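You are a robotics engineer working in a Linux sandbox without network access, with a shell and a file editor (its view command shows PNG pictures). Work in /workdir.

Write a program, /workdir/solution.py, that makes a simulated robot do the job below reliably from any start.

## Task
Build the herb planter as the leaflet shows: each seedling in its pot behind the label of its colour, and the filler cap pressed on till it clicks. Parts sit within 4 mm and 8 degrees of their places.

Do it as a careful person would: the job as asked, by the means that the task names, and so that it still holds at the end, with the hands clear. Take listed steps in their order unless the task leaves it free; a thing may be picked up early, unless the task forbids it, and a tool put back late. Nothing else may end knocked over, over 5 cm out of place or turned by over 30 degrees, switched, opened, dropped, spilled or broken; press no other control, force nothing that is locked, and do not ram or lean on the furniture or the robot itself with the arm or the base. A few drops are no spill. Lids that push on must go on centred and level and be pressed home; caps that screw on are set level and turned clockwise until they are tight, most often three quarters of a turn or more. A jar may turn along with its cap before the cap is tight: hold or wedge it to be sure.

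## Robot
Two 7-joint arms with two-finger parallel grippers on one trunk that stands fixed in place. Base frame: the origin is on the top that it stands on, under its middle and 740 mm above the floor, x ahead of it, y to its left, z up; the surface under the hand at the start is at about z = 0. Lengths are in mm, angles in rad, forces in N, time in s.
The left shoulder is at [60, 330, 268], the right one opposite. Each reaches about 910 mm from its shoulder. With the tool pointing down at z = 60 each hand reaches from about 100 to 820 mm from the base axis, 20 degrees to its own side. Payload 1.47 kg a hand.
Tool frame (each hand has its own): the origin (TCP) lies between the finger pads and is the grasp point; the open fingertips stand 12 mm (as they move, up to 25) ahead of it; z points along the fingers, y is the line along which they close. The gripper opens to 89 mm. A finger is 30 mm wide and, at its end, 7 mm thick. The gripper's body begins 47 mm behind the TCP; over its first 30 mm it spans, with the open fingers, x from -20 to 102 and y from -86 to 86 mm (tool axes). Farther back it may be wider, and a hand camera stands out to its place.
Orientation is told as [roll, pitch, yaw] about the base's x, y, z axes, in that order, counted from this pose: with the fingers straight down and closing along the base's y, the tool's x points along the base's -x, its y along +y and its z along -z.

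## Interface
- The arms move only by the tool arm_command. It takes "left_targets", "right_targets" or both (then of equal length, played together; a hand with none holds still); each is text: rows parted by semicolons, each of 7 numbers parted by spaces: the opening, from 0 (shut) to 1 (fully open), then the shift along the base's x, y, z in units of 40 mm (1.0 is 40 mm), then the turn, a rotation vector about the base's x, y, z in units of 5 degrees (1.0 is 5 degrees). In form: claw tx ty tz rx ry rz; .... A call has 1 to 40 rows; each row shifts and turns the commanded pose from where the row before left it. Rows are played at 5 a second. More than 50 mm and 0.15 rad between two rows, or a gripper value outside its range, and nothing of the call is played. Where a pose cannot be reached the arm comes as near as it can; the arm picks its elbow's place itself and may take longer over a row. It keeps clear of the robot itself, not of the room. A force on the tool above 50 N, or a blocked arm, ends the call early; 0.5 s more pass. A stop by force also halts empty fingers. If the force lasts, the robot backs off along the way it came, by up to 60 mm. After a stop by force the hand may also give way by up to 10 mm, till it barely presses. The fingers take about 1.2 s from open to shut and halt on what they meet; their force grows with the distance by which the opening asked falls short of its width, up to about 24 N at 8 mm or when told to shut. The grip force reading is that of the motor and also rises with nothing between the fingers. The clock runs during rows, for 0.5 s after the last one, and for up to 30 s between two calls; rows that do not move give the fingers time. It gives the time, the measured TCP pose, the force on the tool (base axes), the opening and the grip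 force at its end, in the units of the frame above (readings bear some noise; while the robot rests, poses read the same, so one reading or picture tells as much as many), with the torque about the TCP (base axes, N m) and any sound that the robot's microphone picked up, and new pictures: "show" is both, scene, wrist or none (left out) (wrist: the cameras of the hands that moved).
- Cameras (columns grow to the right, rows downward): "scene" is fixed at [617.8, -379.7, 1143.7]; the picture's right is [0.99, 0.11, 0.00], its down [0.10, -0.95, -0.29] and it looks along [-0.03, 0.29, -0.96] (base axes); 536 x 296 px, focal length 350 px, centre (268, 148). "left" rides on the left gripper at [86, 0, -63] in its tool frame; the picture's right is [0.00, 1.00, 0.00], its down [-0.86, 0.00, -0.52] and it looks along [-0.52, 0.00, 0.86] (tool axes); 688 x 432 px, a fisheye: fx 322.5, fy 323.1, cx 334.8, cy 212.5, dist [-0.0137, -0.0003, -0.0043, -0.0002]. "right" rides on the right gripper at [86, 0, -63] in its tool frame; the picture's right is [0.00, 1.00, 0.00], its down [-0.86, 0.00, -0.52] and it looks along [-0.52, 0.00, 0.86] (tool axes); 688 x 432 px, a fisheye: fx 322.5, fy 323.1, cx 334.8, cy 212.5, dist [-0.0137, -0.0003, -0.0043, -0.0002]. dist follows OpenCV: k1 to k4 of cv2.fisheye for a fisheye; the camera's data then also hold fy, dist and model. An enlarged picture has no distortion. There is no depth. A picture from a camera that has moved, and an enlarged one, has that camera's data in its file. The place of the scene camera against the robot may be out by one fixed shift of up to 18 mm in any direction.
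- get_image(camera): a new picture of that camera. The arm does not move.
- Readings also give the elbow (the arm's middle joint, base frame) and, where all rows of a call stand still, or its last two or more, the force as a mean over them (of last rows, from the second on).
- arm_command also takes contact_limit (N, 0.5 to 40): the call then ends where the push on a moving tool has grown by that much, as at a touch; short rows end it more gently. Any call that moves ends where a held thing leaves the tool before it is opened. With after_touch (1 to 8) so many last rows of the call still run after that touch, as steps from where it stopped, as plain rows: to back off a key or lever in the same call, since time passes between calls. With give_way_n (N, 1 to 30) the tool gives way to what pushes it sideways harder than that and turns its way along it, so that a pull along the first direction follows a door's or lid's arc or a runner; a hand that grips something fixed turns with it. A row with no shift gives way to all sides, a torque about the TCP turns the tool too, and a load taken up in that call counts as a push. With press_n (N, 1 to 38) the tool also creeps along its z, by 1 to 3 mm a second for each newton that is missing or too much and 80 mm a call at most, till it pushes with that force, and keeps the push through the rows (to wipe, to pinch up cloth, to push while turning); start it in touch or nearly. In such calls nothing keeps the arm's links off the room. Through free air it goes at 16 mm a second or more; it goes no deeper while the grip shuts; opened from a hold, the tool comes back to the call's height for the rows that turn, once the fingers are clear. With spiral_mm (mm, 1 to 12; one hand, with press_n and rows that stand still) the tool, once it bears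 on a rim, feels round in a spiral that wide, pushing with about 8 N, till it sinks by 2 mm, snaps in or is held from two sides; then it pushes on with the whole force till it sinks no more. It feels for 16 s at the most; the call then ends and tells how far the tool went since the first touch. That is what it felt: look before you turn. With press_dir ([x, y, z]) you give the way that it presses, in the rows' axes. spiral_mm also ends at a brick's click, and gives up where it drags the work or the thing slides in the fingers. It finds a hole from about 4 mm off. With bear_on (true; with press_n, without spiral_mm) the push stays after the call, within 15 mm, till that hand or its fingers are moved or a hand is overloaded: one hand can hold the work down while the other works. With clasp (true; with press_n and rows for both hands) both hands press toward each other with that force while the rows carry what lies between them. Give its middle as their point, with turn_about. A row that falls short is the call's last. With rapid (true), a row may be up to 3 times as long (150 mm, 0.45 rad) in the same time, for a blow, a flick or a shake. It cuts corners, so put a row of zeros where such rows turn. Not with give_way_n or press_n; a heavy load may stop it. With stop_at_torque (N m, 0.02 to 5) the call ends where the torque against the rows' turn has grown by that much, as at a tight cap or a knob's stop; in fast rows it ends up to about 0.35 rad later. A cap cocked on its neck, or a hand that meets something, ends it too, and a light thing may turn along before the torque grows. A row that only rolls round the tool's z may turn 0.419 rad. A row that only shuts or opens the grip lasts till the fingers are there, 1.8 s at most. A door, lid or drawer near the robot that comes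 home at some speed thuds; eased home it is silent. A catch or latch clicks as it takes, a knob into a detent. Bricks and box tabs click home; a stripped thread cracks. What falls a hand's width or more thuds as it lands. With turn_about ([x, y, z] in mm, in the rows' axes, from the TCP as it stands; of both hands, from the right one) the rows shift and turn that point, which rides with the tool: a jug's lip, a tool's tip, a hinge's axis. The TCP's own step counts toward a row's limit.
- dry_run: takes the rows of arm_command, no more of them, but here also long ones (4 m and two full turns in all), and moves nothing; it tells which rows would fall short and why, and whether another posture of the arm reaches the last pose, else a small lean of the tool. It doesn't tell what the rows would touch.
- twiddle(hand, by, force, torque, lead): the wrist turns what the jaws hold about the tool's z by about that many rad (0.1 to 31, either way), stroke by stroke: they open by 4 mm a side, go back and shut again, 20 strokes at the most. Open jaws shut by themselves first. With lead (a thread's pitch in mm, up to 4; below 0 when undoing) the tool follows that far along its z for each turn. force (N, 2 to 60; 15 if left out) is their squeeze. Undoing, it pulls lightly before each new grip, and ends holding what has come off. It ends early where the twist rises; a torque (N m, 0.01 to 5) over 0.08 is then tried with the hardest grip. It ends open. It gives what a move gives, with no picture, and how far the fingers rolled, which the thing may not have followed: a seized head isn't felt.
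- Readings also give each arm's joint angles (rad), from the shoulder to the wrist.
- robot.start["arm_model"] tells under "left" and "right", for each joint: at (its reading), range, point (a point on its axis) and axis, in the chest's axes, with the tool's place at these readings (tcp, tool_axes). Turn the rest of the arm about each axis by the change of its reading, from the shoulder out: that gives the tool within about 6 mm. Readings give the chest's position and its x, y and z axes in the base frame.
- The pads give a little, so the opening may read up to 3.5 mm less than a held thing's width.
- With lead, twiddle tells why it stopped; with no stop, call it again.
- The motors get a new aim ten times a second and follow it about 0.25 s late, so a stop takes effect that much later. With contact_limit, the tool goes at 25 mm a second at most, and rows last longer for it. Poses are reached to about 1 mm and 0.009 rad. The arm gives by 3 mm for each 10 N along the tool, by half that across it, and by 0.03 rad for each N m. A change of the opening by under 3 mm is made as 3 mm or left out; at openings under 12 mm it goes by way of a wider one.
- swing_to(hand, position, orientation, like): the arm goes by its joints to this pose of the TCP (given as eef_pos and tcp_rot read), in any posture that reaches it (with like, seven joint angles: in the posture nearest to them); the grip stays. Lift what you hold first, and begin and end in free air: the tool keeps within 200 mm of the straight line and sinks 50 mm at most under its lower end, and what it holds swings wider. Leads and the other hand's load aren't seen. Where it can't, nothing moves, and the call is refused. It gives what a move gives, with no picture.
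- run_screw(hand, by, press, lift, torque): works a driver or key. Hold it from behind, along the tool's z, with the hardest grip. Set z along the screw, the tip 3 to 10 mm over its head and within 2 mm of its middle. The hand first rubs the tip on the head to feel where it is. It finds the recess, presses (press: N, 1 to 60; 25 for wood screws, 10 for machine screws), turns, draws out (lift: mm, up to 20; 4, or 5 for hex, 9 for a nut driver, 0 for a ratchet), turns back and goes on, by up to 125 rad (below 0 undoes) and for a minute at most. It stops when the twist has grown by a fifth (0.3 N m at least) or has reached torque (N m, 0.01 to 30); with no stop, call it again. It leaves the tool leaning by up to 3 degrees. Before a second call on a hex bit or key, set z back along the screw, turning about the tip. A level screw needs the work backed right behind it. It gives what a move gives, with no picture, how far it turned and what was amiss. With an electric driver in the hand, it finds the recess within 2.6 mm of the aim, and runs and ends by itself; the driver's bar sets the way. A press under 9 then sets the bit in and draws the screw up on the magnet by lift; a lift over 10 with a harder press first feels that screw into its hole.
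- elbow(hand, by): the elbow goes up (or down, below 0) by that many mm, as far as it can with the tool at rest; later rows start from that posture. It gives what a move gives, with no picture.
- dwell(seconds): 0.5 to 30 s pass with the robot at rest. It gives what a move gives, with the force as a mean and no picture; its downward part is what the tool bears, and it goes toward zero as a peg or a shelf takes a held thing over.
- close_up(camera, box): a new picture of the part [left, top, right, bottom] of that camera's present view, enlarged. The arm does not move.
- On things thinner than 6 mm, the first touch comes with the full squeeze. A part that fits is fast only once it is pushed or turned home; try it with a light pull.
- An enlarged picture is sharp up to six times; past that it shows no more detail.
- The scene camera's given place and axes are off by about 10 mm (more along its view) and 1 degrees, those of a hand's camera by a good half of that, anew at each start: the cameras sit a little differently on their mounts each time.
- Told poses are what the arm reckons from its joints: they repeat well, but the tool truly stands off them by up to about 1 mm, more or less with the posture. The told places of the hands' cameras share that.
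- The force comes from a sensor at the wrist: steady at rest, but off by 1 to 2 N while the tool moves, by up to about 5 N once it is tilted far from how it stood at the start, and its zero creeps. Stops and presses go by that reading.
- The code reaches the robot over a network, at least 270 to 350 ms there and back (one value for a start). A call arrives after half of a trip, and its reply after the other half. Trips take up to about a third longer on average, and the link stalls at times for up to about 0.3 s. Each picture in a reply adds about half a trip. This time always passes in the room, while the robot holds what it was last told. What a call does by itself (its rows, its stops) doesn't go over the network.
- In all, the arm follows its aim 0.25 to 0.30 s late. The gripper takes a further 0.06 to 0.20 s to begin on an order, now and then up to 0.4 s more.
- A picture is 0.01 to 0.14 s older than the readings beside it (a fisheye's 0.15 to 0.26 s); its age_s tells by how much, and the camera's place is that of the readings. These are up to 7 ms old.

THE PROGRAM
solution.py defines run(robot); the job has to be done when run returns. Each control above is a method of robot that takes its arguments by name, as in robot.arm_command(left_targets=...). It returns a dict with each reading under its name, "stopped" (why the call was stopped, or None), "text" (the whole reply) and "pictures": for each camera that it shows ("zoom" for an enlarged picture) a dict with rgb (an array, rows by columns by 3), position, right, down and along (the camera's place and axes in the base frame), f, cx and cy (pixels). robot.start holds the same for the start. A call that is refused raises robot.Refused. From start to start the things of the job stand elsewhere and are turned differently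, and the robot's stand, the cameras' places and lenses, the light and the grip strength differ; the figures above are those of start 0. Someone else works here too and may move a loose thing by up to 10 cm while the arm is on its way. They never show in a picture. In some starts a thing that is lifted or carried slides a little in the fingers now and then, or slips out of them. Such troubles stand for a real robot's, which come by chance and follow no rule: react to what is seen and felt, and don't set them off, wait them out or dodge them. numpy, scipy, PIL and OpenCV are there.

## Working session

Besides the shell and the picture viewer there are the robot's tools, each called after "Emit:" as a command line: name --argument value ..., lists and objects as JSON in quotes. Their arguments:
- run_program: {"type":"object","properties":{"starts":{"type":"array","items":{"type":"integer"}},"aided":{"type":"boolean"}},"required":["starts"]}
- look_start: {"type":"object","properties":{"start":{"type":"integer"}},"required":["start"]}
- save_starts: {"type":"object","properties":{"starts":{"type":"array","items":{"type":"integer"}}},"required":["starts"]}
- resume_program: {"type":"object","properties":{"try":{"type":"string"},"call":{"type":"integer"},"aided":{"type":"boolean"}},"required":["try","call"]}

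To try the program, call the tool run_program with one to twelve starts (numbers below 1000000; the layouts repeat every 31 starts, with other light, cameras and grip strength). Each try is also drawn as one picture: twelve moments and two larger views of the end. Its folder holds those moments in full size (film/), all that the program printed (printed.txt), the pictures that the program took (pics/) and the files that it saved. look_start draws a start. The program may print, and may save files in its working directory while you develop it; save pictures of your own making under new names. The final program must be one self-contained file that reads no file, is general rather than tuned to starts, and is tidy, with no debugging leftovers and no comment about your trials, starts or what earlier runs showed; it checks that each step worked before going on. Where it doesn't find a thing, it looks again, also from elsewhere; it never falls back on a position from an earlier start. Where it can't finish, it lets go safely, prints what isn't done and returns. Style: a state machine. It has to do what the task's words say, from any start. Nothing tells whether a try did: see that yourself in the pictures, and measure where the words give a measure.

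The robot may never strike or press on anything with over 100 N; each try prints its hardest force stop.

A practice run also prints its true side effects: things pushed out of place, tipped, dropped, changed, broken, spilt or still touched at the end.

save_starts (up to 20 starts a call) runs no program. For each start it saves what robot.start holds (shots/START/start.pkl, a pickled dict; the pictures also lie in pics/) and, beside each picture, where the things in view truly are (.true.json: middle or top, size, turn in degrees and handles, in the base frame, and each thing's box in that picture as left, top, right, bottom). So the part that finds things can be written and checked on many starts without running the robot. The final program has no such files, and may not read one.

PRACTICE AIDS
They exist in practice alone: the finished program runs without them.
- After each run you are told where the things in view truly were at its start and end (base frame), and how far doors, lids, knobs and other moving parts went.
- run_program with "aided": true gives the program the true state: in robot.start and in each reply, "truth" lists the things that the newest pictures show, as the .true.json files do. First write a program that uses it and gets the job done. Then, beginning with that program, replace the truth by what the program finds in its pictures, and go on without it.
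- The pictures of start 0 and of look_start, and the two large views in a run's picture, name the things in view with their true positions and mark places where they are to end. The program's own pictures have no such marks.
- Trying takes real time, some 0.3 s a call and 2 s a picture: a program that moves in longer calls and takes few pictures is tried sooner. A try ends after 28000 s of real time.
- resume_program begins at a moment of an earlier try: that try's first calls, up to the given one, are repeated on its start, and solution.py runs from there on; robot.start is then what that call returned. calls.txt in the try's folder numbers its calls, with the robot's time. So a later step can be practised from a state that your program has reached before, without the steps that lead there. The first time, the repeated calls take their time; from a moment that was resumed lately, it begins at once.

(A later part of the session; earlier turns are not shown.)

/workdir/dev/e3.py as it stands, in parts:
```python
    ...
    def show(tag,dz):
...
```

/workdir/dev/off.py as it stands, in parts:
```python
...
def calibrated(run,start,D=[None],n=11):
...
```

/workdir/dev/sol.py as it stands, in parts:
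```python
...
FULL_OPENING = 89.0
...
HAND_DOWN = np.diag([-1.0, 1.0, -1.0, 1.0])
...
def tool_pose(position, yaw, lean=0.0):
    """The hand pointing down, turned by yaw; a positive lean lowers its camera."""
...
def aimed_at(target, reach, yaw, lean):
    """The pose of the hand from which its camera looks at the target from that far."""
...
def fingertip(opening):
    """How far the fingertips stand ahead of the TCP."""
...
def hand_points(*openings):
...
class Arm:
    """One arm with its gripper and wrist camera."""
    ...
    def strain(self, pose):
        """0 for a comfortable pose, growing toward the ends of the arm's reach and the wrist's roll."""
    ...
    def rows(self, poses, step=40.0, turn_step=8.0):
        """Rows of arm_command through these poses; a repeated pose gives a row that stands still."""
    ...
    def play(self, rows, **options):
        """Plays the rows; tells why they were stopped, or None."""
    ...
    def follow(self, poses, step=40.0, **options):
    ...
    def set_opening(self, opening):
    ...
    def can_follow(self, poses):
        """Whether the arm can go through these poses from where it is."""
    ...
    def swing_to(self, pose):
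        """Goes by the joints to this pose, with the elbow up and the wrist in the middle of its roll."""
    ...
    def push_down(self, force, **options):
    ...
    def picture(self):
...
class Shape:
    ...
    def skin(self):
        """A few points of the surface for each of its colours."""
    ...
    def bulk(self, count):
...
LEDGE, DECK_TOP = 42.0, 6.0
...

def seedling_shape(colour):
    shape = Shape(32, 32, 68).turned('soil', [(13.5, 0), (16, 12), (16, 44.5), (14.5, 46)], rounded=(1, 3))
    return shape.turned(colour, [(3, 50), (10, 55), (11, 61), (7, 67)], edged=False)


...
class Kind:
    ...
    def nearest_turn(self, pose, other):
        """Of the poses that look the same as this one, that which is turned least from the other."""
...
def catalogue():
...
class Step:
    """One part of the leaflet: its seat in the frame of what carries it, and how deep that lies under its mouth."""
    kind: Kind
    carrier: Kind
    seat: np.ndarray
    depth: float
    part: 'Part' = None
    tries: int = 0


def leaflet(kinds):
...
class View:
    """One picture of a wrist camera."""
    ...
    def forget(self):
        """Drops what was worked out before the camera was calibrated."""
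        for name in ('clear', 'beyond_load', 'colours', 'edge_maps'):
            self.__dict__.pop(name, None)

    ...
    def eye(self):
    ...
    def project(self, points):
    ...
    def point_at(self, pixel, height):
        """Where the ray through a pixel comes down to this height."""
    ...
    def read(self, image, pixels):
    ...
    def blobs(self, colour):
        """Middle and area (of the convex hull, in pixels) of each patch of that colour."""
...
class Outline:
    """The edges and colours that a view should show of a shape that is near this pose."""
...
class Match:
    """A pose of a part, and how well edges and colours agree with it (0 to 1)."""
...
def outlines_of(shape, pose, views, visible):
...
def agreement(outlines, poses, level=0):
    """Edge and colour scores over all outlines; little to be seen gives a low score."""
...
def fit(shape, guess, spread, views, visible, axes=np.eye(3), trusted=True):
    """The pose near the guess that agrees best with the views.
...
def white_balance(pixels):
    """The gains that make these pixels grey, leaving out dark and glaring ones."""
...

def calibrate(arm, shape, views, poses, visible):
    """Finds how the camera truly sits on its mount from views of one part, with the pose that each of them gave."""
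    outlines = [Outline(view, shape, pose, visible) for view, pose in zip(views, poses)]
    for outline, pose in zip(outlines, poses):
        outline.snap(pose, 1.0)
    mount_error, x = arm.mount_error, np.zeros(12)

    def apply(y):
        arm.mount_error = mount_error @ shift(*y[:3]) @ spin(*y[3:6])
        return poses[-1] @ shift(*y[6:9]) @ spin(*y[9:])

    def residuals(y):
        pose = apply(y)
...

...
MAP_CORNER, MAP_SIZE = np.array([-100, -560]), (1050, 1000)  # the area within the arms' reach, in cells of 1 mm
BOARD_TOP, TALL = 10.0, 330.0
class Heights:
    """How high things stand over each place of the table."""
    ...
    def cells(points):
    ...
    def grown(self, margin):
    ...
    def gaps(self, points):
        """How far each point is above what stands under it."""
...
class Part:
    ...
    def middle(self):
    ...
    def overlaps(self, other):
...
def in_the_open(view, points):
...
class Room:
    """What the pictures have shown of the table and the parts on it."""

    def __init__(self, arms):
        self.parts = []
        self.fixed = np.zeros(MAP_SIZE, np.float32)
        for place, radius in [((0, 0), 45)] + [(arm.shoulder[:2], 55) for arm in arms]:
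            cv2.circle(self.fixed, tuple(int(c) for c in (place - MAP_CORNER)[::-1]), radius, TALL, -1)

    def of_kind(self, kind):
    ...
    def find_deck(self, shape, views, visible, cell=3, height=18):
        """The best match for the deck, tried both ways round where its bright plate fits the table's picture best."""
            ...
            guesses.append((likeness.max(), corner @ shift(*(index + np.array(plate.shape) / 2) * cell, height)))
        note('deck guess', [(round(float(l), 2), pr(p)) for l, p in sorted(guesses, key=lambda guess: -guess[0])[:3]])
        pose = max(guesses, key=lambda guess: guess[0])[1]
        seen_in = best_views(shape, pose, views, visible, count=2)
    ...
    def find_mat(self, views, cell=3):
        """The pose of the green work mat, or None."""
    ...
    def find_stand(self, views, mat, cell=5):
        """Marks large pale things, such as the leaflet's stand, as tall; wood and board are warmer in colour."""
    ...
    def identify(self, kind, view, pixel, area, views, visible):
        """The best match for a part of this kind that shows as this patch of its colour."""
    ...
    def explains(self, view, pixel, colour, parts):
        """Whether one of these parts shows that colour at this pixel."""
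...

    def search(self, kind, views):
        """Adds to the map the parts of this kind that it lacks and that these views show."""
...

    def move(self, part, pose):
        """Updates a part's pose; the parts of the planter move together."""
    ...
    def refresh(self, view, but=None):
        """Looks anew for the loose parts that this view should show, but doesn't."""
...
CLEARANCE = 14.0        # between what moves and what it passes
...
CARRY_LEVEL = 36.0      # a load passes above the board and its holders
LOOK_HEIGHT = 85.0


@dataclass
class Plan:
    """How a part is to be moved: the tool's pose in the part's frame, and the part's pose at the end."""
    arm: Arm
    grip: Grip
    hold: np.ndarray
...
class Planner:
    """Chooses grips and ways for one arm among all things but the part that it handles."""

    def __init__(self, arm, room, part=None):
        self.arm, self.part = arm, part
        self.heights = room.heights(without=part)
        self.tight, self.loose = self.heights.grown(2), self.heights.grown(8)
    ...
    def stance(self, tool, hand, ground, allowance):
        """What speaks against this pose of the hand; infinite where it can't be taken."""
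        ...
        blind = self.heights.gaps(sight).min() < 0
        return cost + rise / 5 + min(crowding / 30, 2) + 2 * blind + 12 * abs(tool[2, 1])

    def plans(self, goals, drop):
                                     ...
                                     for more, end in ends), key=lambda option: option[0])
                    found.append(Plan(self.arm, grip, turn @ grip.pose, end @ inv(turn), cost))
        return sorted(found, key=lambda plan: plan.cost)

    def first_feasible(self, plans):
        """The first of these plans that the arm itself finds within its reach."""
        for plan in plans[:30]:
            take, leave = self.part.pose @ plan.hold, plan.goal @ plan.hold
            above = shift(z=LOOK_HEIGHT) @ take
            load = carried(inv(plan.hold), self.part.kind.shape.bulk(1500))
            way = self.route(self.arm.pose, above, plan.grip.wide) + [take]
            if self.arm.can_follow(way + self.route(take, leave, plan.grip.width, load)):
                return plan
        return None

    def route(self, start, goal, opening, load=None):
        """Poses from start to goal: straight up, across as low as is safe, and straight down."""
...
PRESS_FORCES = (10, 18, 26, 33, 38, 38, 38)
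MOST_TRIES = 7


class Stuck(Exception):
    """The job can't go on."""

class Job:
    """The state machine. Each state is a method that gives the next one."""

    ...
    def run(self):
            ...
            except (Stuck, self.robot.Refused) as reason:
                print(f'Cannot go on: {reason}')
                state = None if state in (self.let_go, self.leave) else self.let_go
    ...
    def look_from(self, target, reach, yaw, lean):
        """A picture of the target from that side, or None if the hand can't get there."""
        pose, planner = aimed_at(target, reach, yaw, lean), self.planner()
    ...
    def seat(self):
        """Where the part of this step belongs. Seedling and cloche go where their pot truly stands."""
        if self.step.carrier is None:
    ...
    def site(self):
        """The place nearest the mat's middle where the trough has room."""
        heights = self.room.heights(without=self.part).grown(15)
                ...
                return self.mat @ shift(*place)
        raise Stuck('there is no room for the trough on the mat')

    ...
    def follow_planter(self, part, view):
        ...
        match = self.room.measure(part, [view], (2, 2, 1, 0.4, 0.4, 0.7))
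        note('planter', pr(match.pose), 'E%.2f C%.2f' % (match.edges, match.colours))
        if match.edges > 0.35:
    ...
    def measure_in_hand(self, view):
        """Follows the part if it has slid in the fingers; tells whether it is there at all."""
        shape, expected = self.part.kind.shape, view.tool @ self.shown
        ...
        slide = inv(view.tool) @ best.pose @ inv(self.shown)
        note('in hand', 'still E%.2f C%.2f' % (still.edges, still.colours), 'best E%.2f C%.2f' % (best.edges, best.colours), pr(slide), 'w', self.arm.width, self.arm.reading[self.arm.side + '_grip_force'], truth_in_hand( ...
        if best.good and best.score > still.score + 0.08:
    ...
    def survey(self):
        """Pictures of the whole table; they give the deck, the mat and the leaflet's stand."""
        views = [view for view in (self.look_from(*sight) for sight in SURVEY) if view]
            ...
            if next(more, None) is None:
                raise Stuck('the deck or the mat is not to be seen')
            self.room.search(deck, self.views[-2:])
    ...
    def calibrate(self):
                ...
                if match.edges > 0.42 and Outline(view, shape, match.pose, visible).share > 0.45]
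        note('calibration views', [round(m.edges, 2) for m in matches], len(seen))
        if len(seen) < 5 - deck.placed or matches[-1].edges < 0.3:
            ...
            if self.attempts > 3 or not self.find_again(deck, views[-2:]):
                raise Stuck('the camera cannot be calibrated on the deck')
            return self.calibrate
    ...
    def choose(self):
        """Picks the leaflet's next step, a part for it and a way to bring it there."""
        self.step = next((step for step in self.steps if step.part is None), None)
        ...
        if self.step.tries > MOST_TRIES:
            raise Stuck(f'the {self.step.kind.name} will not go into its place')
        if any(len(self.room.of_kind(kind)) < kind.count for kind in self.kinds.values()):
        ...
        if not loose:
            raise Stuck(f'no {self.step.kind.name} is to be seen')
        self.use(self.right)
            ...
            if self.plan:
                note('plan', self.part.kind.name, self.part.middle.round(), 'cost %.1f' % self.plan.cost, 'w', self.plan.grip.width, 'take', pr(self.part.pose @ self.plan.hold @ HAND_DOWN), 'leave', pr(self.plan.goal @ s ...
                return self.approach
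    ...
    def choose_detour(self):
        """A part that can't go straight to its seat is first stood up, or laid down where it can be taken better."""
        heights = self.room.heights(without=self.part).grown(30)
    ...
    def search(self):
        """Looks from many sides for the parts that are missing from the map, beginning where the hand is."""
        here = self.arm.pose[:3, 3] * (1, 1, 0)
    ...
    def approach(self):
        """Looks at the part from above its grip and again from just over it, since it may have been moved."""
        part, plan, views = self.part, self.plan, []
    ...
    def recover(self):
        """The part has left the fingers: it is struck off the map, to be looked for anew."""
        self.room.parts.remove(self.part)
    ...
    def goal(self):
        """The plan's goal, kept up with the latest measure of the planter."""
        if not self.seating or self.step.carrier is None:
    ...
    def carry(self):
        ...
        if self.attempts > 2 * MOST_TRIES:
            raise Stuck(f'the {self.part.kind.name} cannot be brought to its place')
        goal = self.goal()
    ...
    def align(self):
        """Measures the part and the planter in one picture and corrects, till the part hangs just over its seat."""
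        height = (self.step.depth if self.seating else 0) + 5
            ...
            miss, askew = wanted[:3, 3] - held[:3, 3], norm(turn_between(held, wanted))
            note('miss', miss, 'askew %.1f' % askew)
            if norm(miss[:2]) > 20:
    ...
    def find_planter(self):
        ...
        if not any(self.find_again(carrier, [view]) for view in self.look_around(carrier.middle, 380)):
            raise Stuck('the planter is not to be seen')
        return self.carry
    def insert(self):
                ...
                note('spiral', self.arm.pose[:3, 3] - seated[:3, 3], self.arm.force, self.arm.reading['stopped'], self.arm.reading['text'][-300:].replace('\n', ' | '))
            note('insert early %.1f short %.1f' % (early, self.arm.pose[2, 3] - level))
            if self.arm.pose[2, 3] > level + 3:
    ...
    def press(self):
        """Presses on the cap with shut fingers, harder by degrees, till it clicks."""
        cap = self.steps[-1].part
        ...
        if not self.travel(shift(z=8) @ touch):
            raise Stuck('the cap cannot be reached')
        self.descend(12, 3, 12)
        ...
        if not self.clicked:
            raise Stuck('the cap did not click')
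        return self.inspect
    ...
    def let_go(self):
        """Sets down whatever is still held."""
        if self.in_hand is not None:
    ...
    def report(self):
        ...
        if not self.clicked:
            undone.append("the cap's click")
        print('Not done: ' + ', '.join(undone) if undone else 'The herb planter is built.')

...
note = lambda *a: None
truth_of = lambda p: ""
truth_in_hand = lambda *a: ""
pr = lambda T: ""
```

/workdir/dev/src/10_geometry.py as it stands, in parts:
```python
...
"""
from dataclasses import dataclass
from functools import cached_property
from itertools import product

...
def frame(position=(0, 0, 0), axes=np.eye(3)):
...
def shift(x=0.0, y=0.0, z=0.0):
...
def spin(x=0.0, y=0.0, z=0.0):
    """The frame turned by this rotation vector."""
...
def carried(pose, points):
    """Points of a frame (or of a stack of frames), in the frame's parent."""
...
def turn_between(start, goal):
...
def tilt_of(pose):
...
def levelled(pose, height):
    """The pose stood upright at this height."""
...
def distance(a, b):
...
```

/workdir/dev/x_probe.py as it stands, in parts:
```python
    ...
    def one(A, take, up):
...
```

```bash
cd /workdir/dev && python - <<'EOF'
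def sub(f,a,b,n=1):
    s=open('src/'+f).read(); assert s.count(a)>=1,(f,a); assert n==0 or s.count(a)==n,(f,a,s.count(a)); open('src/'+f,'w').write(s.replace(a,b))
sub('50_room.py','''        note('deck guess', [(round(float(l), 2), pr(p)) for l, p in sorted(guesses, key=lambda guess: -guess[0])[:3]])
''','')
sub('50_room.py','''    def __init__(self, arms):
        self.parts = []
        self.fixed = np.zeros(MAP_SIZE, np.float32)
        for place, radius in [((0, 0), 45)] + [(arm.shoulder[:2], 55) for arm in arms]:
            cv2.circle(self.fixed, tuple(int(c) for c in (place - MAP_CORNER)[::-1]), radius, TALL, -1)
''','''    def __init__(self, arm, idle_arm):
        self.parts, self.idle_arm = [], idle_arm.shoulder[:2]
        self.fixed = np.zeros(MAP_SIZE, np.float32)
        for place, radius in (((0, 0), 45), (arm.shoulder[:2], 55), (self.idle_arm, 55)):
            self.mark(place, radius, TALL)

    def mark(self, place, radius, height):
        """Notes something round that stays where it is."""
        cv2.circle(self.fixed, tuple(int(c) for c in (place - MAP_CORNER)[::-1]), radius, height, -1)
''')
s=open('src/50_room.py').read()
a=s.index('    def search(self, kind, views):'); b=s.index('    def move(self, part, pose)')
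s=s[:a]+'''    def sightings(self, kind, views, wanted):
        """The parts of this kind that show as patches of their colour in these views, and that the map lacks."""
        visible, found = self.sight(), []
        for view in views:
            for pixel, area in view.blobs(kind.mark):
                sure = [part for part in found if part.score > 0.52]
                spot = view.point_at(pixel, 30)
                within = (spot[:2] > MAP_CORNER + 90).all() and (spot[:2] < MAP_CORNER + MAP_SIZE - 50).all()
                if len(sure) >= wanted or not within or self.explains(view, pixel, kind.mark, self.parts + sure):
                    continue
                match = self.identify(kind, view, pixel, area, views, visible)
                part = Part(kind, match.pose, match.score)
                rivals = [other for other in found if other.overlaps(part)]
                if match.good and self.has_room_for(part) and all(other.score < part.score for other in rivals):
                    found = [other for other in found if other not in rivals] + [part]
        note('search', kind.name, wanted, [(p.middle.round(), round(tilt_of(p.pose)), round(p.score, 2)) for p in found])
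        return sorted(found, key=lambda part: -part.score)[:wanted]

    def missing(self, kind):
        return kind.count - len(self.of_kind(kind))

    def search(self, kind, views):
        """Adds to the map the parts of this kind that it lacks and that these views show."""
        if self.missing(kind) and kind.name == 'deck':
            match = self.find_deck(kind.shape, views, self.sight())
            note('deck', pr(match.pose), round(match.edges, 2))
            self.parts += [Part(kind, match.pose)] * int(match.edges > 0.5)
        elif self.missing(kind):
            self.parts += self.sightings(kind, views, self.missing(kind))

    def has_room_for(self, part):
        taken = any(other.overlaps(part) for other in self.of_kind(part.kind))
        return not taken and self.fixed[Heights.cells(part.middle)] < TALL

    def measure(self, part, views, spread, guess=None):
        return fit(part.kind.shape, part.pose if guess is None else guess, spread, views, self.sight(without=part))

    def locate(self, part, views):
        """Measures a loose part. It stands level on table or board, unless the views clearly say otherwise."""
        free = self.measure(part, views, (2.5, 2.5, 2, 2.5, 2.5, 2))
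        height = min((0, BOARD_TOP), key=lambda z: abs(z - free.pose[2, 3]))
        if tilt_of(free.pose) > 7 or abs(height - free.pose[2, 3]) > 4.5:
            return free
        level = self.measure(part, views, (2.5, 2.5, 0.4, 0.1, 0.1, 2), levelled(free.pose, height))
        note('free', pr(free.pose), round(free.score, 2), 'level', pr(level.pose), round(level.score, 2))
        return level if level.score > free.score - 0.1 else free

'''+s[b:]
open('src/50_room.py','w').write(s)

sub('60_plan.py','''LOOK_HEIGHT = 85.0
''','''LOOK_HEIGHT = 85.0
BERTHS = {(0, 0, -130): 210, (86, 0, -63): 155}  # how far these points of the hand keep from the idle arm's column
''')
sub('60_plan.py','''    arm: Arm
    grip: Grip''','''    grip: Grip''')
sub('60_plan.py','Plan(self.arm, grip,','Plan(grip,')
sub('60_plan.py','''"""Chooses grips and ways for one arm among all things but the part that it handles."""''','''"""Chooses grips and ways among all things but the part that is handled."""''')
sub('60_plan.py','''        self.arm, self.part = arm, part
''','''        self.arm, self.part, self.idle_arm = arm, part, room.idle_arm
''')
sub('60_plan.py','''        return cost + rise / 5 + min(crowding / 30, 2) + 2 * blind + 12 * abs(tool[2, 1])''',
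'''        nearness = max(0, *list(BERTHS.values()) - norm(carried(tool, list(BERTHS))[:, :2] - self.idle_arm, axis=1))
        return cost + rise / 5 + min(crowding / 30, 2) + 2 * blind + nearness / 4 + 12 * abs(tool[2, 1])''')
sub('60_plan.py','''        """The first of these plans that the arm itself finds within its reach."""
        for plan in plans[:30]:
            take, leave = self.part.pose @ plan.hold, plan.goal @ plan.hold
            above = shift(z=LOOK_HEIGHT) @ take
            load = carried(inv(plan.hold), self.part.kind.shape.bulk(1500))
            way = self.route(self.arm.pose, above, plan.grip.wide) + [take]
            if self.arm.can_follow(way + self.route(take, leave, plan.grip.width, load)):
                return plan
        return None''','''        """The first of these plans that the arm itself finds within its reach; the likes of a refused one are skipped."""
        refused = []
        for plan in plans:
            take, leave = self.part.pose @ plan.hold, plan.goal @ plan.hold
            if len(refused) < 25 and all(norm(turn_between(take, other)) + distance(take, other) > 25 for other in refused):
                load = carried(inv(plan.hold), self.part.kind.shape.bulk(1500))
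                way = self.route(self.arm.pose, shift(z=LOOK_HEIGHT) @ take, plan.grip.wide) + [take]
                if self.arm.can_follow(way + self.route(take, leave, plan.grip.width, load)):
                    return plan
                note('refused', 'cost %.1f' % plan.cost, pr(take @ HAND_DOWN), pr(leave @ HAND_DOWN))
                refused.append(take)
        return None''')
EOF
cat > src/70_job.py <<'EOF'


# ---------------------------------------------------------------------------------------------------- the job

SURVEY = [((430, -270, 0), 350, 180, -20), ((640, -40, 0), 340, 110, -8), ((660, -20, 0), 330, 215, -22),
          ((430, -60, 0), 430, 270, -31), ((170, 100, 0), 340, 215, -5), ((170, -130, 0), 340, 180, -5)]
SIDES = ((180, 0), (100, -5), (260, -5), (140, -28), (220, -28), (60, 15), (300, 15), (20, 0))  # yaws and leans
SLIDE_SPREAD = (2, 0.3, 3, 0.5, 4, 0.5)
DITHER = ((0, 0), (0, 1.3), (0, -1.3), (1.3, 0), (-1.3, 0), (0, 2.5), (0, -2.5))  # along and across the planter
PRESS_FORCES = (10, 18, 26, 33, 38, 38)
MOST_TRIES = 7


class Stuck(Exception):
    """The job can't go on."""


class Job:
    """The state machine. Each state is a method that gives the next one."""

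    def __init__(self, robot):
        self.robot = robot
        self.arm, self.idle_arm = Arm(robot, 'right'), Arm(robot, 'left')
        self.room = Room(self.arm, self.idle_arm)
        self.kinds = catalogue()
        self.steps = leaflet(self.kinds)
        self.views = []
        self.mat = None             # where the planter is built
        self.spots = []             # flat places from which a part has been taken
        self.step = self.part = self.plan = None
        self.seating = False        # whether the plan leads to the part's seat, or only to a better place for it
        self.in_hand = None         # the held part's pose in the tool frame
        self.shown = None           # that pose as the camera sees it
        self.proud = 0.0            # how far above its seat the cap was let go
        self.attempts = 0
        self.clicked = False

    def run(self):
        state = self.prepare
        while state:
            note('>', state.__name__)
            try:
                state = state()
            except (Stuck, self.robot.Refused) as reason:
                print(f'Cannot go on: {reason}')
                state = None if state in (self.let_go, self.leave) else self.let_go
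        self.report()

    # ------------------------------------------------------------------------------------------------ moving

    @property
    def load(self):
        return None if self.in_hand is None else carried(self.in_hand, self.part.kind.shape.bulk(1500))

    def planner(self):
        return Planner(self.arm, self.room, None if self.in_hand is None else self.part)

    def travel(self, goal):
        """Moves the hand over the things on the table and lets it down with care; tells whether it got there."""
        *way, over, _ = self.planner().route(self.arm.pose, goal, self.arm.asked, self.load)
        stopped = self.arm.follow([*way, over, over])
        if not stopped and distance(over, goal) > 1:
            stopped = self.arm.play(self.arm.rows([self.arm.pose, goal, goal], 5), contact_limit=10)
        note('travel', goal[:3, 3], 'top', max(p[2, 3] for p in way), 'off', distance(self.arm.pose, goal), stopped) if stopped or distance(self.arm.pose, goal) > 2.5 else 0
        return not stopped and distance(self.arm.pose, goal) < 6

    def descend(self, depth, limit, step):
        """Goes straight down by rows of that step till something is touched; gives how far it still had to go."""
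        end = shift(z=-depth) @ self.arm.pose
        stopped = self.arm.follow([end], step, contact_limit=limit)
        note('descend', round(depth, 1), 'left', round(self.arm.pose[2, 3] - end[2, 3], 1), 'F', self.arm.force, (stopped or '')[:70], self.arm.reading.get('heard'))
        return self.arm.pose[2, 3] - end[2, 3]

    def rise(self, height):
        self.arm.follow([shift(z=height) @ self.arm.pose] * 2, 15)

    # ------------------------------------------------------------------------------------------------ looking

    def look(self):
        view = View(self.arm, self.arm.picture(), self.load)
        self.views, self.arm.pose = self.views[-11:] + [view], view.tool
        return view

    def look_from(self, target, reach, yaw, lean):
        """A picture of the target from that side, or None if the hand can't get there."""
        pose, planner = aimed_at(target, reach, yaw, lean), self.planner()
        moving = hand_points(FULL_OPENING) if self.load is None else np.vstack([hand_points(self.arm.asked), self.load])
        if self.arm.strain(pose) > 3 or planner.wide.gaps(carried(pose, moving)).min() < CLEARANCE:
            return None
        if not self.arm.can_follow(planner.route(self.arm.pose, pose, self.arm.asked, self.load)):
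            return None
        self.travel(pose)
        return self.look()

    def look_around(self, target, reach):
        """Pictures of the target from several sides, each taken only when it is asked for."""
        return filter(None, (self.look_from(target, reach, *side) for side in SIDES))

    def search(self):
        """Looks from many sides for the parts that are missing from the map, beginning where the hand is."""
        self.arm.set_opening(FULL_OPENING)
        for target in [self.arm.pose[:3, 3] * (1, 1, 0)] + [sight[0] for sight in SURVEY]:
            for count, view in enumerate(islice(self.look_around(target, 300), 3)):
                self.room.refresh(view)
                for kind in self.kinds.values():
                    self.room.search(kind, self.views[-1 - count:][::-1])
                if count and not any(map(self.room.missing, self.kinds.values())):
                    return

    def planter(self):
        """The part that carries the others: the deck once that is in, before that the trough, at first nothing."""
        return self.steps[1].part or self.steps[0].part

    def follow_planter(self, view):
        """Measures the planter anew, as standing level on the mat; tells whether the view shows it there."""
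        part = self.planter()
        guess = levelled(part.pose, LEDGE if part.kind.name == 'deck' else 0)
        match = self.room.measure(part, [view], (2, 2, 0.7, 0.25, 0.25, 0.7), guess)
        note('planter', pr(match.pose), 'E%.2f C%.2f' % (match.edges, match.colours))
        if match.edges > 0.4:
            self.room.move(part, match.pose)
        return match.edges > 0.4

    def track_planter(self, view):
        """Follows the planter, and looks for its trough if it has been moved; tells whether it is found."""
        if self.follow_planter(view):
            return True
        trough, parts = self.steps[0].part, self.room.parts
        self.room.parts = [part for part in parts if not part.placed]
        found, self.room.parts = self.room.sightings(trough.kind, [view], 1), parts
        for other in found:
            before = trough.pose
            self.room.move(trough, levelled(trough.kind.nearest_turn(other.pose, before), 0))
            if self.follow_planter(view):
                return True
            self.room.move(trough, before)
        return False

    def measure_in_hand(self, view):
        """Follows the part if it has slid in the fingers; tells whether it is there at all."""
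        shape, expected = self.part.kind.shape, view.tool @ self.shown
        best = still = Match(expected, *agreement(outlines_of(shape, expected, [view], beside_fingers), expected))
        for widen in (1, 3.5):
            if widen == 1 or best.edges < 0.45:
                match = fit(shape, expected, np.multiply(SLIDE_SPREAD, widen), [view], beside_fingers, view.tool[:3, :3])
                best = max(best, match, key=lambda m: m.score)
        slide = inv(view.tool) @ best.pose @ inv(self.shown)
        note('in hand', 'still E%.2f C%.2f' % (still.edges, still.colours), 'best E%.2f C%.2f' % (best.edges, best.colours), pr(inv(self.shown) @ slide @ self.shown), 'w', self.arm.width, self.arm.reading[self.arm.side + '_grip_force'], truth_in_hand(self, view))
        if best.good and best.score > still.score + 0.11:
            note('SLID')
            self.in_hand, self.shown = slide @ self.in_hand, slide @ self.shown
        return best.good or (self.plan.grip.shut == 0 and abs(self.arm.width - self.plan.grip.width) < 4)

    # ------------------------------------------------------------------------------------------------ places

    def seat(self, step):
        """Where the part of this step belongs. Seedling and cloche go where their pot truly stands."""
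        seat = self.room.of_kind(step.carrier)[0].pose @ step.seat
        for pot in self.room.of_kind(self.kinds['pot']):
            offset = pot.middle[:2] - seat[:2, 3]
            if pot.placed and step.kind is not pot.kind and norm(offset) < 3:
                seat = shift(*np.clip(offset, -0.8, 0.8)) @ seat
        return seat

    def site(self):
        """The place nearest the mat's middle where the trough has room."""
        heights = self.room.heights(without=self.part).grown(15)
        foot = self.kinds['trough'].shape.bulk(4000)
        for place in sorted(product(range(-70, 71, 10), range(-40, 41, 10)), key=norm):
            if heights.gaps(carried(self.mat @ shift(*place), foot)).min() >= 0:
                return self.mat @ shift(*place)
        raise Stuck('there is no room for the trough on the mat')

    @property
    def fitting(self):
        """Whether the part is on its way into the planter."""
        return self.seating and self.step.carrier is not None

    def goal(self):
        """The plan's goal, kept up with the latest measure of the planter."""
        return self.part.kind.nearest_turn(self.seat(self.step), self.plan.goal) if self.fitting else self.plan.goal

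    # ------------------------------------------------------------------------------------------------ getting ready

    def prepare(self):
        self.idle_arm.swing_to(tool_pose(self.idle_arm.shoulder * (1, 1, 0) + (250, 60, 330), 192))
        self.arm.swing_to(tool_pose(self.arm.shoulder * (1, 1, 0) + (340, 100, 320), 195))
        self.arm.set_opening(FULL_OPENING)
        return self.survey

    def survey(self):
        """Pictures of the whole table; they give the deck, the mat and the leaflet's stand."""
        for sight in SURVEY:
            self.look_from(*sight)
        more = self.look_around(SURVEY[3][0], 420)
        while not self.find_landmarks():
            if next(more, None) is None:
                raise Stuck('the deck or the mat is not to be seen')
        self.room.find_stand(self.views, self.mat)
        return self.calibrate

    def find_landmarks(self):
        self.room.search(self.kinds['deck'], self.views)
        for deck in self.room.of_kind(self.kinds['deck']):
            self.balance_white(deck)
            self.mat = self.room.find_mat(self.views)
        return self.mat is not None

    def balance_white(self, deck):
        """Takes the camera's colour cast from the white deck."""
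        points = carried(deck.pose, deck.kind.shape.skin['white'])
        pixels = [view.read(view.rgb, view.project(points[in_the_open(view, points)])) for view in self.views]
        self.arm.white_balance = white_balance(np.vstack(pixels))
        for view in self.views:
            view.forget()

    def calibrate(self):
        """Views the deck from all round, to learn how the camera sits on its mount."""
        deck, shape = self.room.of_kind(self.kinds['deck'])[0], self.kinds['deck'].shape
        close = list(islice(chain(self.look_around(deck.middle, 225), self.look_around(deck.middle, 330)), 5))
        visible = self.room.sight(without=deck)
        matches = {view: fit(shape, deck.pose, (7, 7, 7, 1, 1, 2), [view], visible) for view in self.views}
        seen = {view: match.pose for view, match in matches.items()
                if match.edges > 0.45 and Outline(view, shape, match.pose, visible).share > 0.45}
        note('calibration views', np.array([m.edges for m in matches.values()]), len(seen))
        match = calibrate(self.arm, shape, seen, visible) if sum(view in seen for view in close) >= 4 else Match(deck.pose)
        if match.edges < 0.45:
            self.attempts += 1
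            if self.attempts > 2:
                raise Stuck('the camera cannot be calibrated on the deck')
            self.room.parts, self.views, self.mat, self.arm.mount_error = [], [], None, np.eye(4)
            return self.survey
        deck.pose = match.pose
        self.balance_white(deck)
        note('calibrated', pr(match.pose), round(match.edges, 2), 'mount', pr(self.arm.mount_error), self.arm.white_balance, 'mat', pr(self.mat))
        return self.map_parts

    def map_parts(self):
        """Finds all parts, and notes the holders that the labels and the gauge stand in."""
        for kind in self.kinds.values():
            self.room.search(kind, self.views)
        for part in self.room.parts:
            if part.kind.name.endswith(('label', 'gauge')) and tilt_of(part.pose) < 12:
                self.room.mark(part.pose[:2, 3], 9, BOARD_TOP + 16)
        return self.choose

    # ------------------------------------------------------------------------------------------------ taking a part

    def choose(self):
        """Picks the leaflet's next step, a part for it and a way to bring it there."""
        self.step = next((step for step in self.steps if step.part is None), None)
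        if self.step is None:
            return self.inspect if self.clicked else self.press
        self.step.tries += 1
        if self.step.tries > MOST_TRIES:
            raise Stuck(f'the {self.step.kind.name} will not go into its place')
        if any(map(self.room.missing, self.kinds.values())):
            self.search()
        options = []
        for self.part in self.room.of_kind(self.step.kind):
            if not self.part.placed:
                planner = Planner(self.arm, self.room, self.part)
                seat = self.seat(self.step) if self.step.carrier else self.site()
                options.append((planner, planner.plans([seat], np.clip(self.step.depth - 4, 0, 9))))
        if not options:
            raise Stuck(f'no {self.step.kind.name} is to be seen')
        for planner, plans in sorted(options, key=lambda option: option[1][0].cost if option[1] else np.inf):
            self.part, self.plan, self.seating = planner.part, planner.first_feasible(plans), True
            if self.plan:
                note('plan', self.part.kind.name, self.part.middle.round(), 'cost %.1f' % self.plan.cost, 'w', self.plan.grip.width, 'take', pr(self.part.pose @ self.plan.hold @ HAND_DOWN), 'leave', pr(self.plan.goal @ self.plan.hold @ HAND_DOWN), [i for i, q in enumerate(plans) if q is self.plan], len(plans))
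                return self.approach
        return self.choose_detour

    def choose_detour(self):
        """A part that can't go straight to its seat is first stood up, or laid down where it can be taken better."""
        part, heights = self.part, self.room.heights(without=self.part).grown(30)
        upright = [spot for spot in self.spots if heights.gaps(carried(spot, part.kind.shape.bulk(300))).min() > -1]
        lying = frame((0, 0, part.middle[2] - part.lowest), part.pose[:3, :3]) @ shift(z=-part.kind.shape.size[2] / 2)
        as_it_lies = [spot @ spin(z=yaw) @ lying for spot in upright for yaw in range(0, 360, 45)]
        planner = Planner(self.arm, self.room, part)
        self.plan = planner.first_feasible(planner.plans(upright, 2))
        self.plan = self.plan or planner.first_feasible(planner.plans(planner.handiest(as_it_lies, upright[:1]), 2))
        if not self.plan:
            raise Stuck(f'the {part.kind.name} cannot be taken where it lies')
        note('detour', self.part.kind.name, 'cost %.1f' % self.plan.cost, 'w', self.plan.grip.width, 'take', pr(self.part.pose @ self.plan.hold @ HAND_DOWN), 'leave', pr(self.plan.goal @ self.plan.hold @ HAND_DOWN))
        self.seating = False
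        return self.approach

    def approach(self):
        """Looks at the part from above its grip and again from just over it, since it may have been moved."""
        part, plan, views = self.part, self.plan, []
        self.arm.asked = plan.grip.wide
        for close in (False, True):
            take = part.pose @ plan.hold
            top = carried(part.pose, part.kind.shape.bulk(3000))[:, 2].max()
            over = top + CLEARANCE - carried(take, hand_points(plan.grip.wide))[:, 2].min()
            if close:
                self.arm.follow([shift(z=over) @ take] * 3, 20)
            elif not self.travel(shift(z=max(LOOK_HEIGHT, over + 50)) @ take):
                self.rise(30)
                return self.choose
            views.append(self.look())
            self.room.refresh(views[-1], but=part)
            match = self.room.locate(part, views[-1:])
            note('look', pr(match.pose), 'E%.2f C%.2f' % (match.edges, match.colours), truth_of(part))
            if not match.good or distance(match.pose, part.pose) > 7:
                self.room.parts.remove(part)
                self.room.search(part.kind, views[-1:])
                return self.choose
            agreed, part.pose = distance(match.pose, part.pose) < 3, match.pose
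        if agreed:
            part.pose = self.room.locate(part, views).pose
        note('both', pr(part.pose))
        return self.grasp

    def grasp(self):
        part, grip, planner = self.part, self.plan.grip, Planner(self.arm, self.room, self.part)
        take = part.pose @ self.plan.hold
        rise = planner.rise(take, hand_points(grip.width, grip.wide), min(part.lowest, BOARD_TOP))
        if rise > 4:
            return self.choose
        take = shift(z=rise) @ take
        self.arm.follow([shift(z=self.arm.pose[2, 3] - take[2, 3]) @ take] * 2)
        if self.descend(self.arm.pose[2, 3] - take[2, 3], 6, 5) > 2.5:
            self.rise(50)
            return self.choose
        self.arm.set_opening(grip.shut)
        note('shut', self.arm.width, self.arm.reading[self.arm.side + '_grip_force'], 'F', self.arm.force, 'off', self.arm.pose[:3, 3] - take[:3, 3])
        if abs(self.arm.width - grip.width + 1) > 4:
            self.arm.set_opening(max(grip.wide, self.arm.width + 6))
            self.rise(60)
            return self.choose
        self.arm.sounds.clear()
        view = self.look()
        slack = (inv(view.tool) @ take)[:3, 3] * (1, 0, 1)
        self.in_hand = shift(*slack) @ inv(take) @ part.pose
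        squashed = np.diag([1, self.arm.width / grip.width if grip.shut else 1, 1, 1]) @ self.in_hand
        match = fit(part.kind.shape, view.tool @ squashed, (0.6, 0.5, 0.5, 0.4, 0.4, 0.4), [view], beside_fingers,
                    view.tool[:3, :3])
        self.shown = inv(view.tool) @ match.pose
        note('held', pr(inv(squashed) @ self.shown), 'E%.2f C%.2f' % (match.edges, match.colours), truth_in_hand(self, view))
        if tilt_of(part.pose) < 1 and part.lowest < BOARD_TOP + 3 and part.kind.name.endswith(('pot', 'seedling')):
            self.spots.append(frame(part.pose[:3, 3]))
        return self.lift

    def lift(self):
        load = carried(self.arm.pose, self.load)
        self.rise(max(20, CARRY_LEVEL - load[:, 2].min(), CLEARANCE - self.planner().tight.gaps(load).min()))
        view = self.look()
        if not self.measure_in_hand(view):
            return self.recover
        self.room.refresh(view, but=self.part)
        self.attempts = 0
        return self.carry

    def recover(self):
        """The part has left the fingers: it is struck off the map, to be looked for anew."""
        self.room.parts.remove(self.part)
        self.in_hand = None
        self.arm.set_opening(self.plan.grip.wide)
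        self.rise(50)
        return self.choose

    # ------------------------------------------------------------------------------------------------ placing it

    def carry(self):
        self.attempts += 1
        if self.attempts > MOST_TRIES:
            raise Stuck(f'the {self.part.kind.name} cannot be brought to its place')
        goal = self.goal()
        clear = CLEARANCE - self.planner().loose.gaps(carried(goal, self.part.kind.shape.bulk(1500))).min()
        hover = min(max(clear, self.step.depth * self.seating + CLEARANCE), 62)
        if self.travel(shift(z=hover) @ goal @ inv(self.in_hand)):
            return self.align
        self.rise(30)
        return self.look_again if self.measure_in_hand(self.look()) else self.recover

    def look_again(self):
        """Something wasn't as the map has it: the place that the part goes to is viewed from farther off."""
        for view in self.look_around(self.goal()[:3, 3], 380):
            self.room.refresh(view, but=self.part)
            if not self.fitting or self.track_planter(view):
                return self.carry
        raise Stuck('the planter is not to be seen')

    def align(self):
        """Measures the part and the planter in one picture and corrects, till the part hangs just over its seat."""
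        height = self.step.depth * self.seating + 5
        for _ in range(4):
            view = self.look()
            if not self.measure_in_hand(view):
                return self.recover
            if self.fitting and not self.track_planter(view):
                return self.look_again
            held, wanted = view.tool @ self.in_hand, shift(z=height) @ self.goal()
            miss, askew = wanted[:3, 3] - held[:3, 3], norm(turn_between(held, wanted))
            note('miss', miss, 'askew %.1f' % askew)
            if norm(miss[:2]) > 20:
                return self.carry
            tool = wanted @ inv(self.in_hand) if askew > 0.7 else shift(*miss) @ view.tool
            self.arm.follow([shift(z=max(0, -miss[2])) @ tool, tool, tool], 10)
            if norm(miss) < 2 and askew < 1.5:
                break
        return self.insert

    def insert(self):
        """Lowers the part till it rests, or as far as the fingers have room. If it meets a rim, it tries beside."""
        grip, start, seated = self.plan.grip, self.arm.pose, self.goal() @ inv(self.in_hand)
        early = self.planner().rise(seated, hand_points(grip.width, grip.width + 10), 0)
        overshoot, limit = (2.5, 7) if self.step.carrier else (6, 12)
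        lowest = seated[2, 3] + (early or -overshoot)
        for aside in DITHER:
            if any(aside):
                above = shift(*self.planter().pose[:3, :2] @ aside) @ start
                self.arm.follow([shift(z=start[2, 3] - self.arm.pose[2, 3]) @ self.arm.pose, above, above], 5)
            self.descend(self.arm.pose[2, 3] - lowest, limit, 2)
            short = self.arm.pose[2, 3] - seated[2, 3]
            note('insert', aside, 'early %.1f short %.1f' % (early, short))
            if not self.fitting or short < max(0.6 * self.step.depth, early + 1.5):
                self.proud = max(0, short) * (self.step is self.steps[-1])
                return self.release
        self.rise(start[2, 3] - self.arm.pose[2, 3])
        return self.carry

    def release(self):
        self.part.pose, self.in_hand = self.goal(), None
        self.arm.set_opening(min(self.plan.grip.wide, self.plan.grip.width + 20))
        self.rise(LOOK_HEIGHT - 15)
        return self.check

    def sits_right(self, part, place, views):
        """Measures a part that should be at this place; gives the match, and whether it is near enough."""
        spread, most_off, most_askew = SEAT_CHECKS.get(part.kind.name, SEAT_CHECKS[None])
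        match = self.room.measure(part, views, spread, place)
        off = norm(Part(part.kind, match.pose).middle - Part(part.kind, place).middle)
        note('check', part.kind.name, pr(inv(place) @ match.pose), 'off %.1f E%.2f C%.2f' % (off, match.edges, match.colours), truth_of(part))
        return match, match.good and off < most_off and norm(turn_between(match.pose, place)) < most_askew

    def check(self):
        """Sees that the part sits as it should, if need be from other sides; if it doesn't, it is taken again."""
        part, views = self.part, []
        for view in islice(chain([self.look()], self.look_around(part.middle, 230)), 3):
            views.append(view)
            if self.fitting:
                self.track_planter(view)
            match, right = self.sits_right(part, shift(z=self.proud) @ self.goal(), views[-2:])
            if right or (match.good and not self.seating):
                part.pose, part.placed = part.kind.nearest_turn(match.pose, self.mat), self.seating
                self.step.part = part if self.seating else None
                return self.choose
        self.room.parts.remove(part)
        self.room.search(part.kind, views[::-1])
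        return self.choose

    # ------------------------------------------------------------------------------------------------ finishing

    def heard_click(self):
        return any('snap' in sound or 'click' in sound for sound in self.arm.sounds)

    def press(self):
        """Presses on the cap with shut fingers, harder by degrees, till it clicks."""
        cap = self.steps[-1].part
        self.arm.set_opening(0)
        planner, top = Planner(self.arm, self.room, cap), carried(cap.pose, [(0, 0, cap.kind.shape.size[2])])[0]
        touch = min((tool_pose(top + (0, 0, fingertip(0)), yaw) for yaw in range(0, 360, 15)),
                    key=lambda pose: planner.stance(pose, hand_points(0), 0, 0))
        if not self.travel(shift(z=8) @ touch):
            raise Stuck('the cap cannot be reached')
        self.descend(14, 3, 2)
        for force in PRESS_FORCES:
            if not self.heard_click():
                self.arm.push_down(force)
                note('press', force, self.arm.pose[:3, 3] - touch[:3, 3], self.arm.force, self.arm.sounds)
        self.rise(LOOK_HEIGHT)
        self.clicked, self.proud = self.heard_click(), 0.0
        if not self.clicked:
            raise Stuck('the cap did not click')
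        return self.inspect

    def inspect(self):
        """A last look from two sides at the cloches, the labels and the gauge; what has left its seat is done again."""
        self.arm.set_opening(FULL_OPENING)
        views = list(filter(None, (self.look_from(self.planter().middle, 270, yaw, -5) for yaw in (100, 260))))
        for view in views:
            self.track_planter(view)
        for self.step in self.steps[-8:-1]:
            self.part = self.step.part
            place = self.part.kind.nearest_turn(self.seat(self.step), self.part.pose)
            if views and not self.sits_right(self.part, place, views)[1] and not self.step.inspected:
                self.step.inspected, self.step.part, self.part.placed = True, None, False
                self.plan, self.seating = replace(self.plan, goal=place), True
                return self.check
        return self.leave

    def let_go(self):
        """Sets down whatever is still held."""
        if self.in_hand is not None:
            self.descend(max(0, carried(self.arm.pose, self.load)[:, 2].min()), 4, 3)
            self.arm.set_opening(self.plan.grip.wide)
            self.in_hand = None
        return self.leave

    def leave(self):
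        self.rise(max(0, 230 - self.arm.pose[2, 3]))
        return None

    def report(self):
        undone = [step.kind.name for step in self.steps if step.part is None]
        if not self.clicked:
            undone.append("the cap's click")
        print('Not done: ' + ', '.join(undone) if undone else 'The herb planter is built.')


def run(robot):
    Job(robot).run()
EOF
python - <<'EOF'
def sub(f,a,b,n=1):
    s=open('/workdir/dev/src/'+f).read(); assert s.count(a)>=1,(f,a); assert n==0 or s.count(a)==n,(f,a,s.count(a)); open('/workdir/dev/src/'+f,'w').write(s.replace(a,b))
sub('10_geometry.py','import dataclass\n','import dataclass, replace\n')
sub('10_geometry.py','from itertools import product','from itertools import chain, islice, product')
sub('35_parts.py','''    tries: int = 0
''','''    tries: int = 0
    inspected: bool = False
''')
sub('70_job.py','''MOST_TRIES = 7
''','''SEAT_CHECKS = {  # the spread of the measure, and how far a part may be off and askew
    'trough': ((3, 3, 1, 0.3, 0.3, 1), 12, 3),
    'deck': ((2, 2, 1.5, 1, 1, 1), 2.8, 1.3),
    None: ((2.5, 2.5, 1, 1.5, 1.5, 2), 3.0, 6.5),
}
MOST_TRIES = 7
''')
sub('40_view.py','''def calibrate(arm, shape, views, poses, visible):
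    """Finds how the camera truly sits on its mount from views of one part, with the pose that each of them gave."""
    outlines = [Outline(view, shape, pose, visible) for view, pose in zip(views, poses)]
''','''def calibrate(arm, shape, seen, visible):
    """Finds how the camera truly sits on its mount from views of one part, given with the pose that each showed."""
    outlines, poses = [Outline(view, shape, pose, visible) for view, pose in seen.items()], list(seen.values())
''')
sub('40_view.py','''        """Drops what was worked out before the camera was calibrated."""''','''        """Drops what was worked out before the camera's mount and colour cast were known."""''')
sub('60_plan.py','''    def first_feasible(self, plans):''','''    def handiest(self, poses, goals):
        """Of these poses of the part, the few from which it can best be brought to one of the goals."""
        part, costs = self.part, []
        for pose in poses:
            self.part = Part(part.kind, pose)
            costs.append(min([plan.cost for plan in self.plans(goals, 2)], default=np.inf))
        self.part = part
        return [poses[i] for i in np.argsort(costs)[:5] if costs[i] < np.inf]

    def first_feasible(self, plans):''')
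EOF
sed -i 's/m=calibrate(arms\[.right.\],D\[0\],C,\[m.pose for m,o in zip(ms,ok) if o\],vis)/m=calibrate(arms["right"],D[0],dict(zip(C,[m.pose for m,o in zip(ms,ok) if o])),vis)/' off.py && ./mk.sh && python -c "import sol" && python -m pyflakes sol.py 2>/dev/null | head
```

```text
(no output)
```

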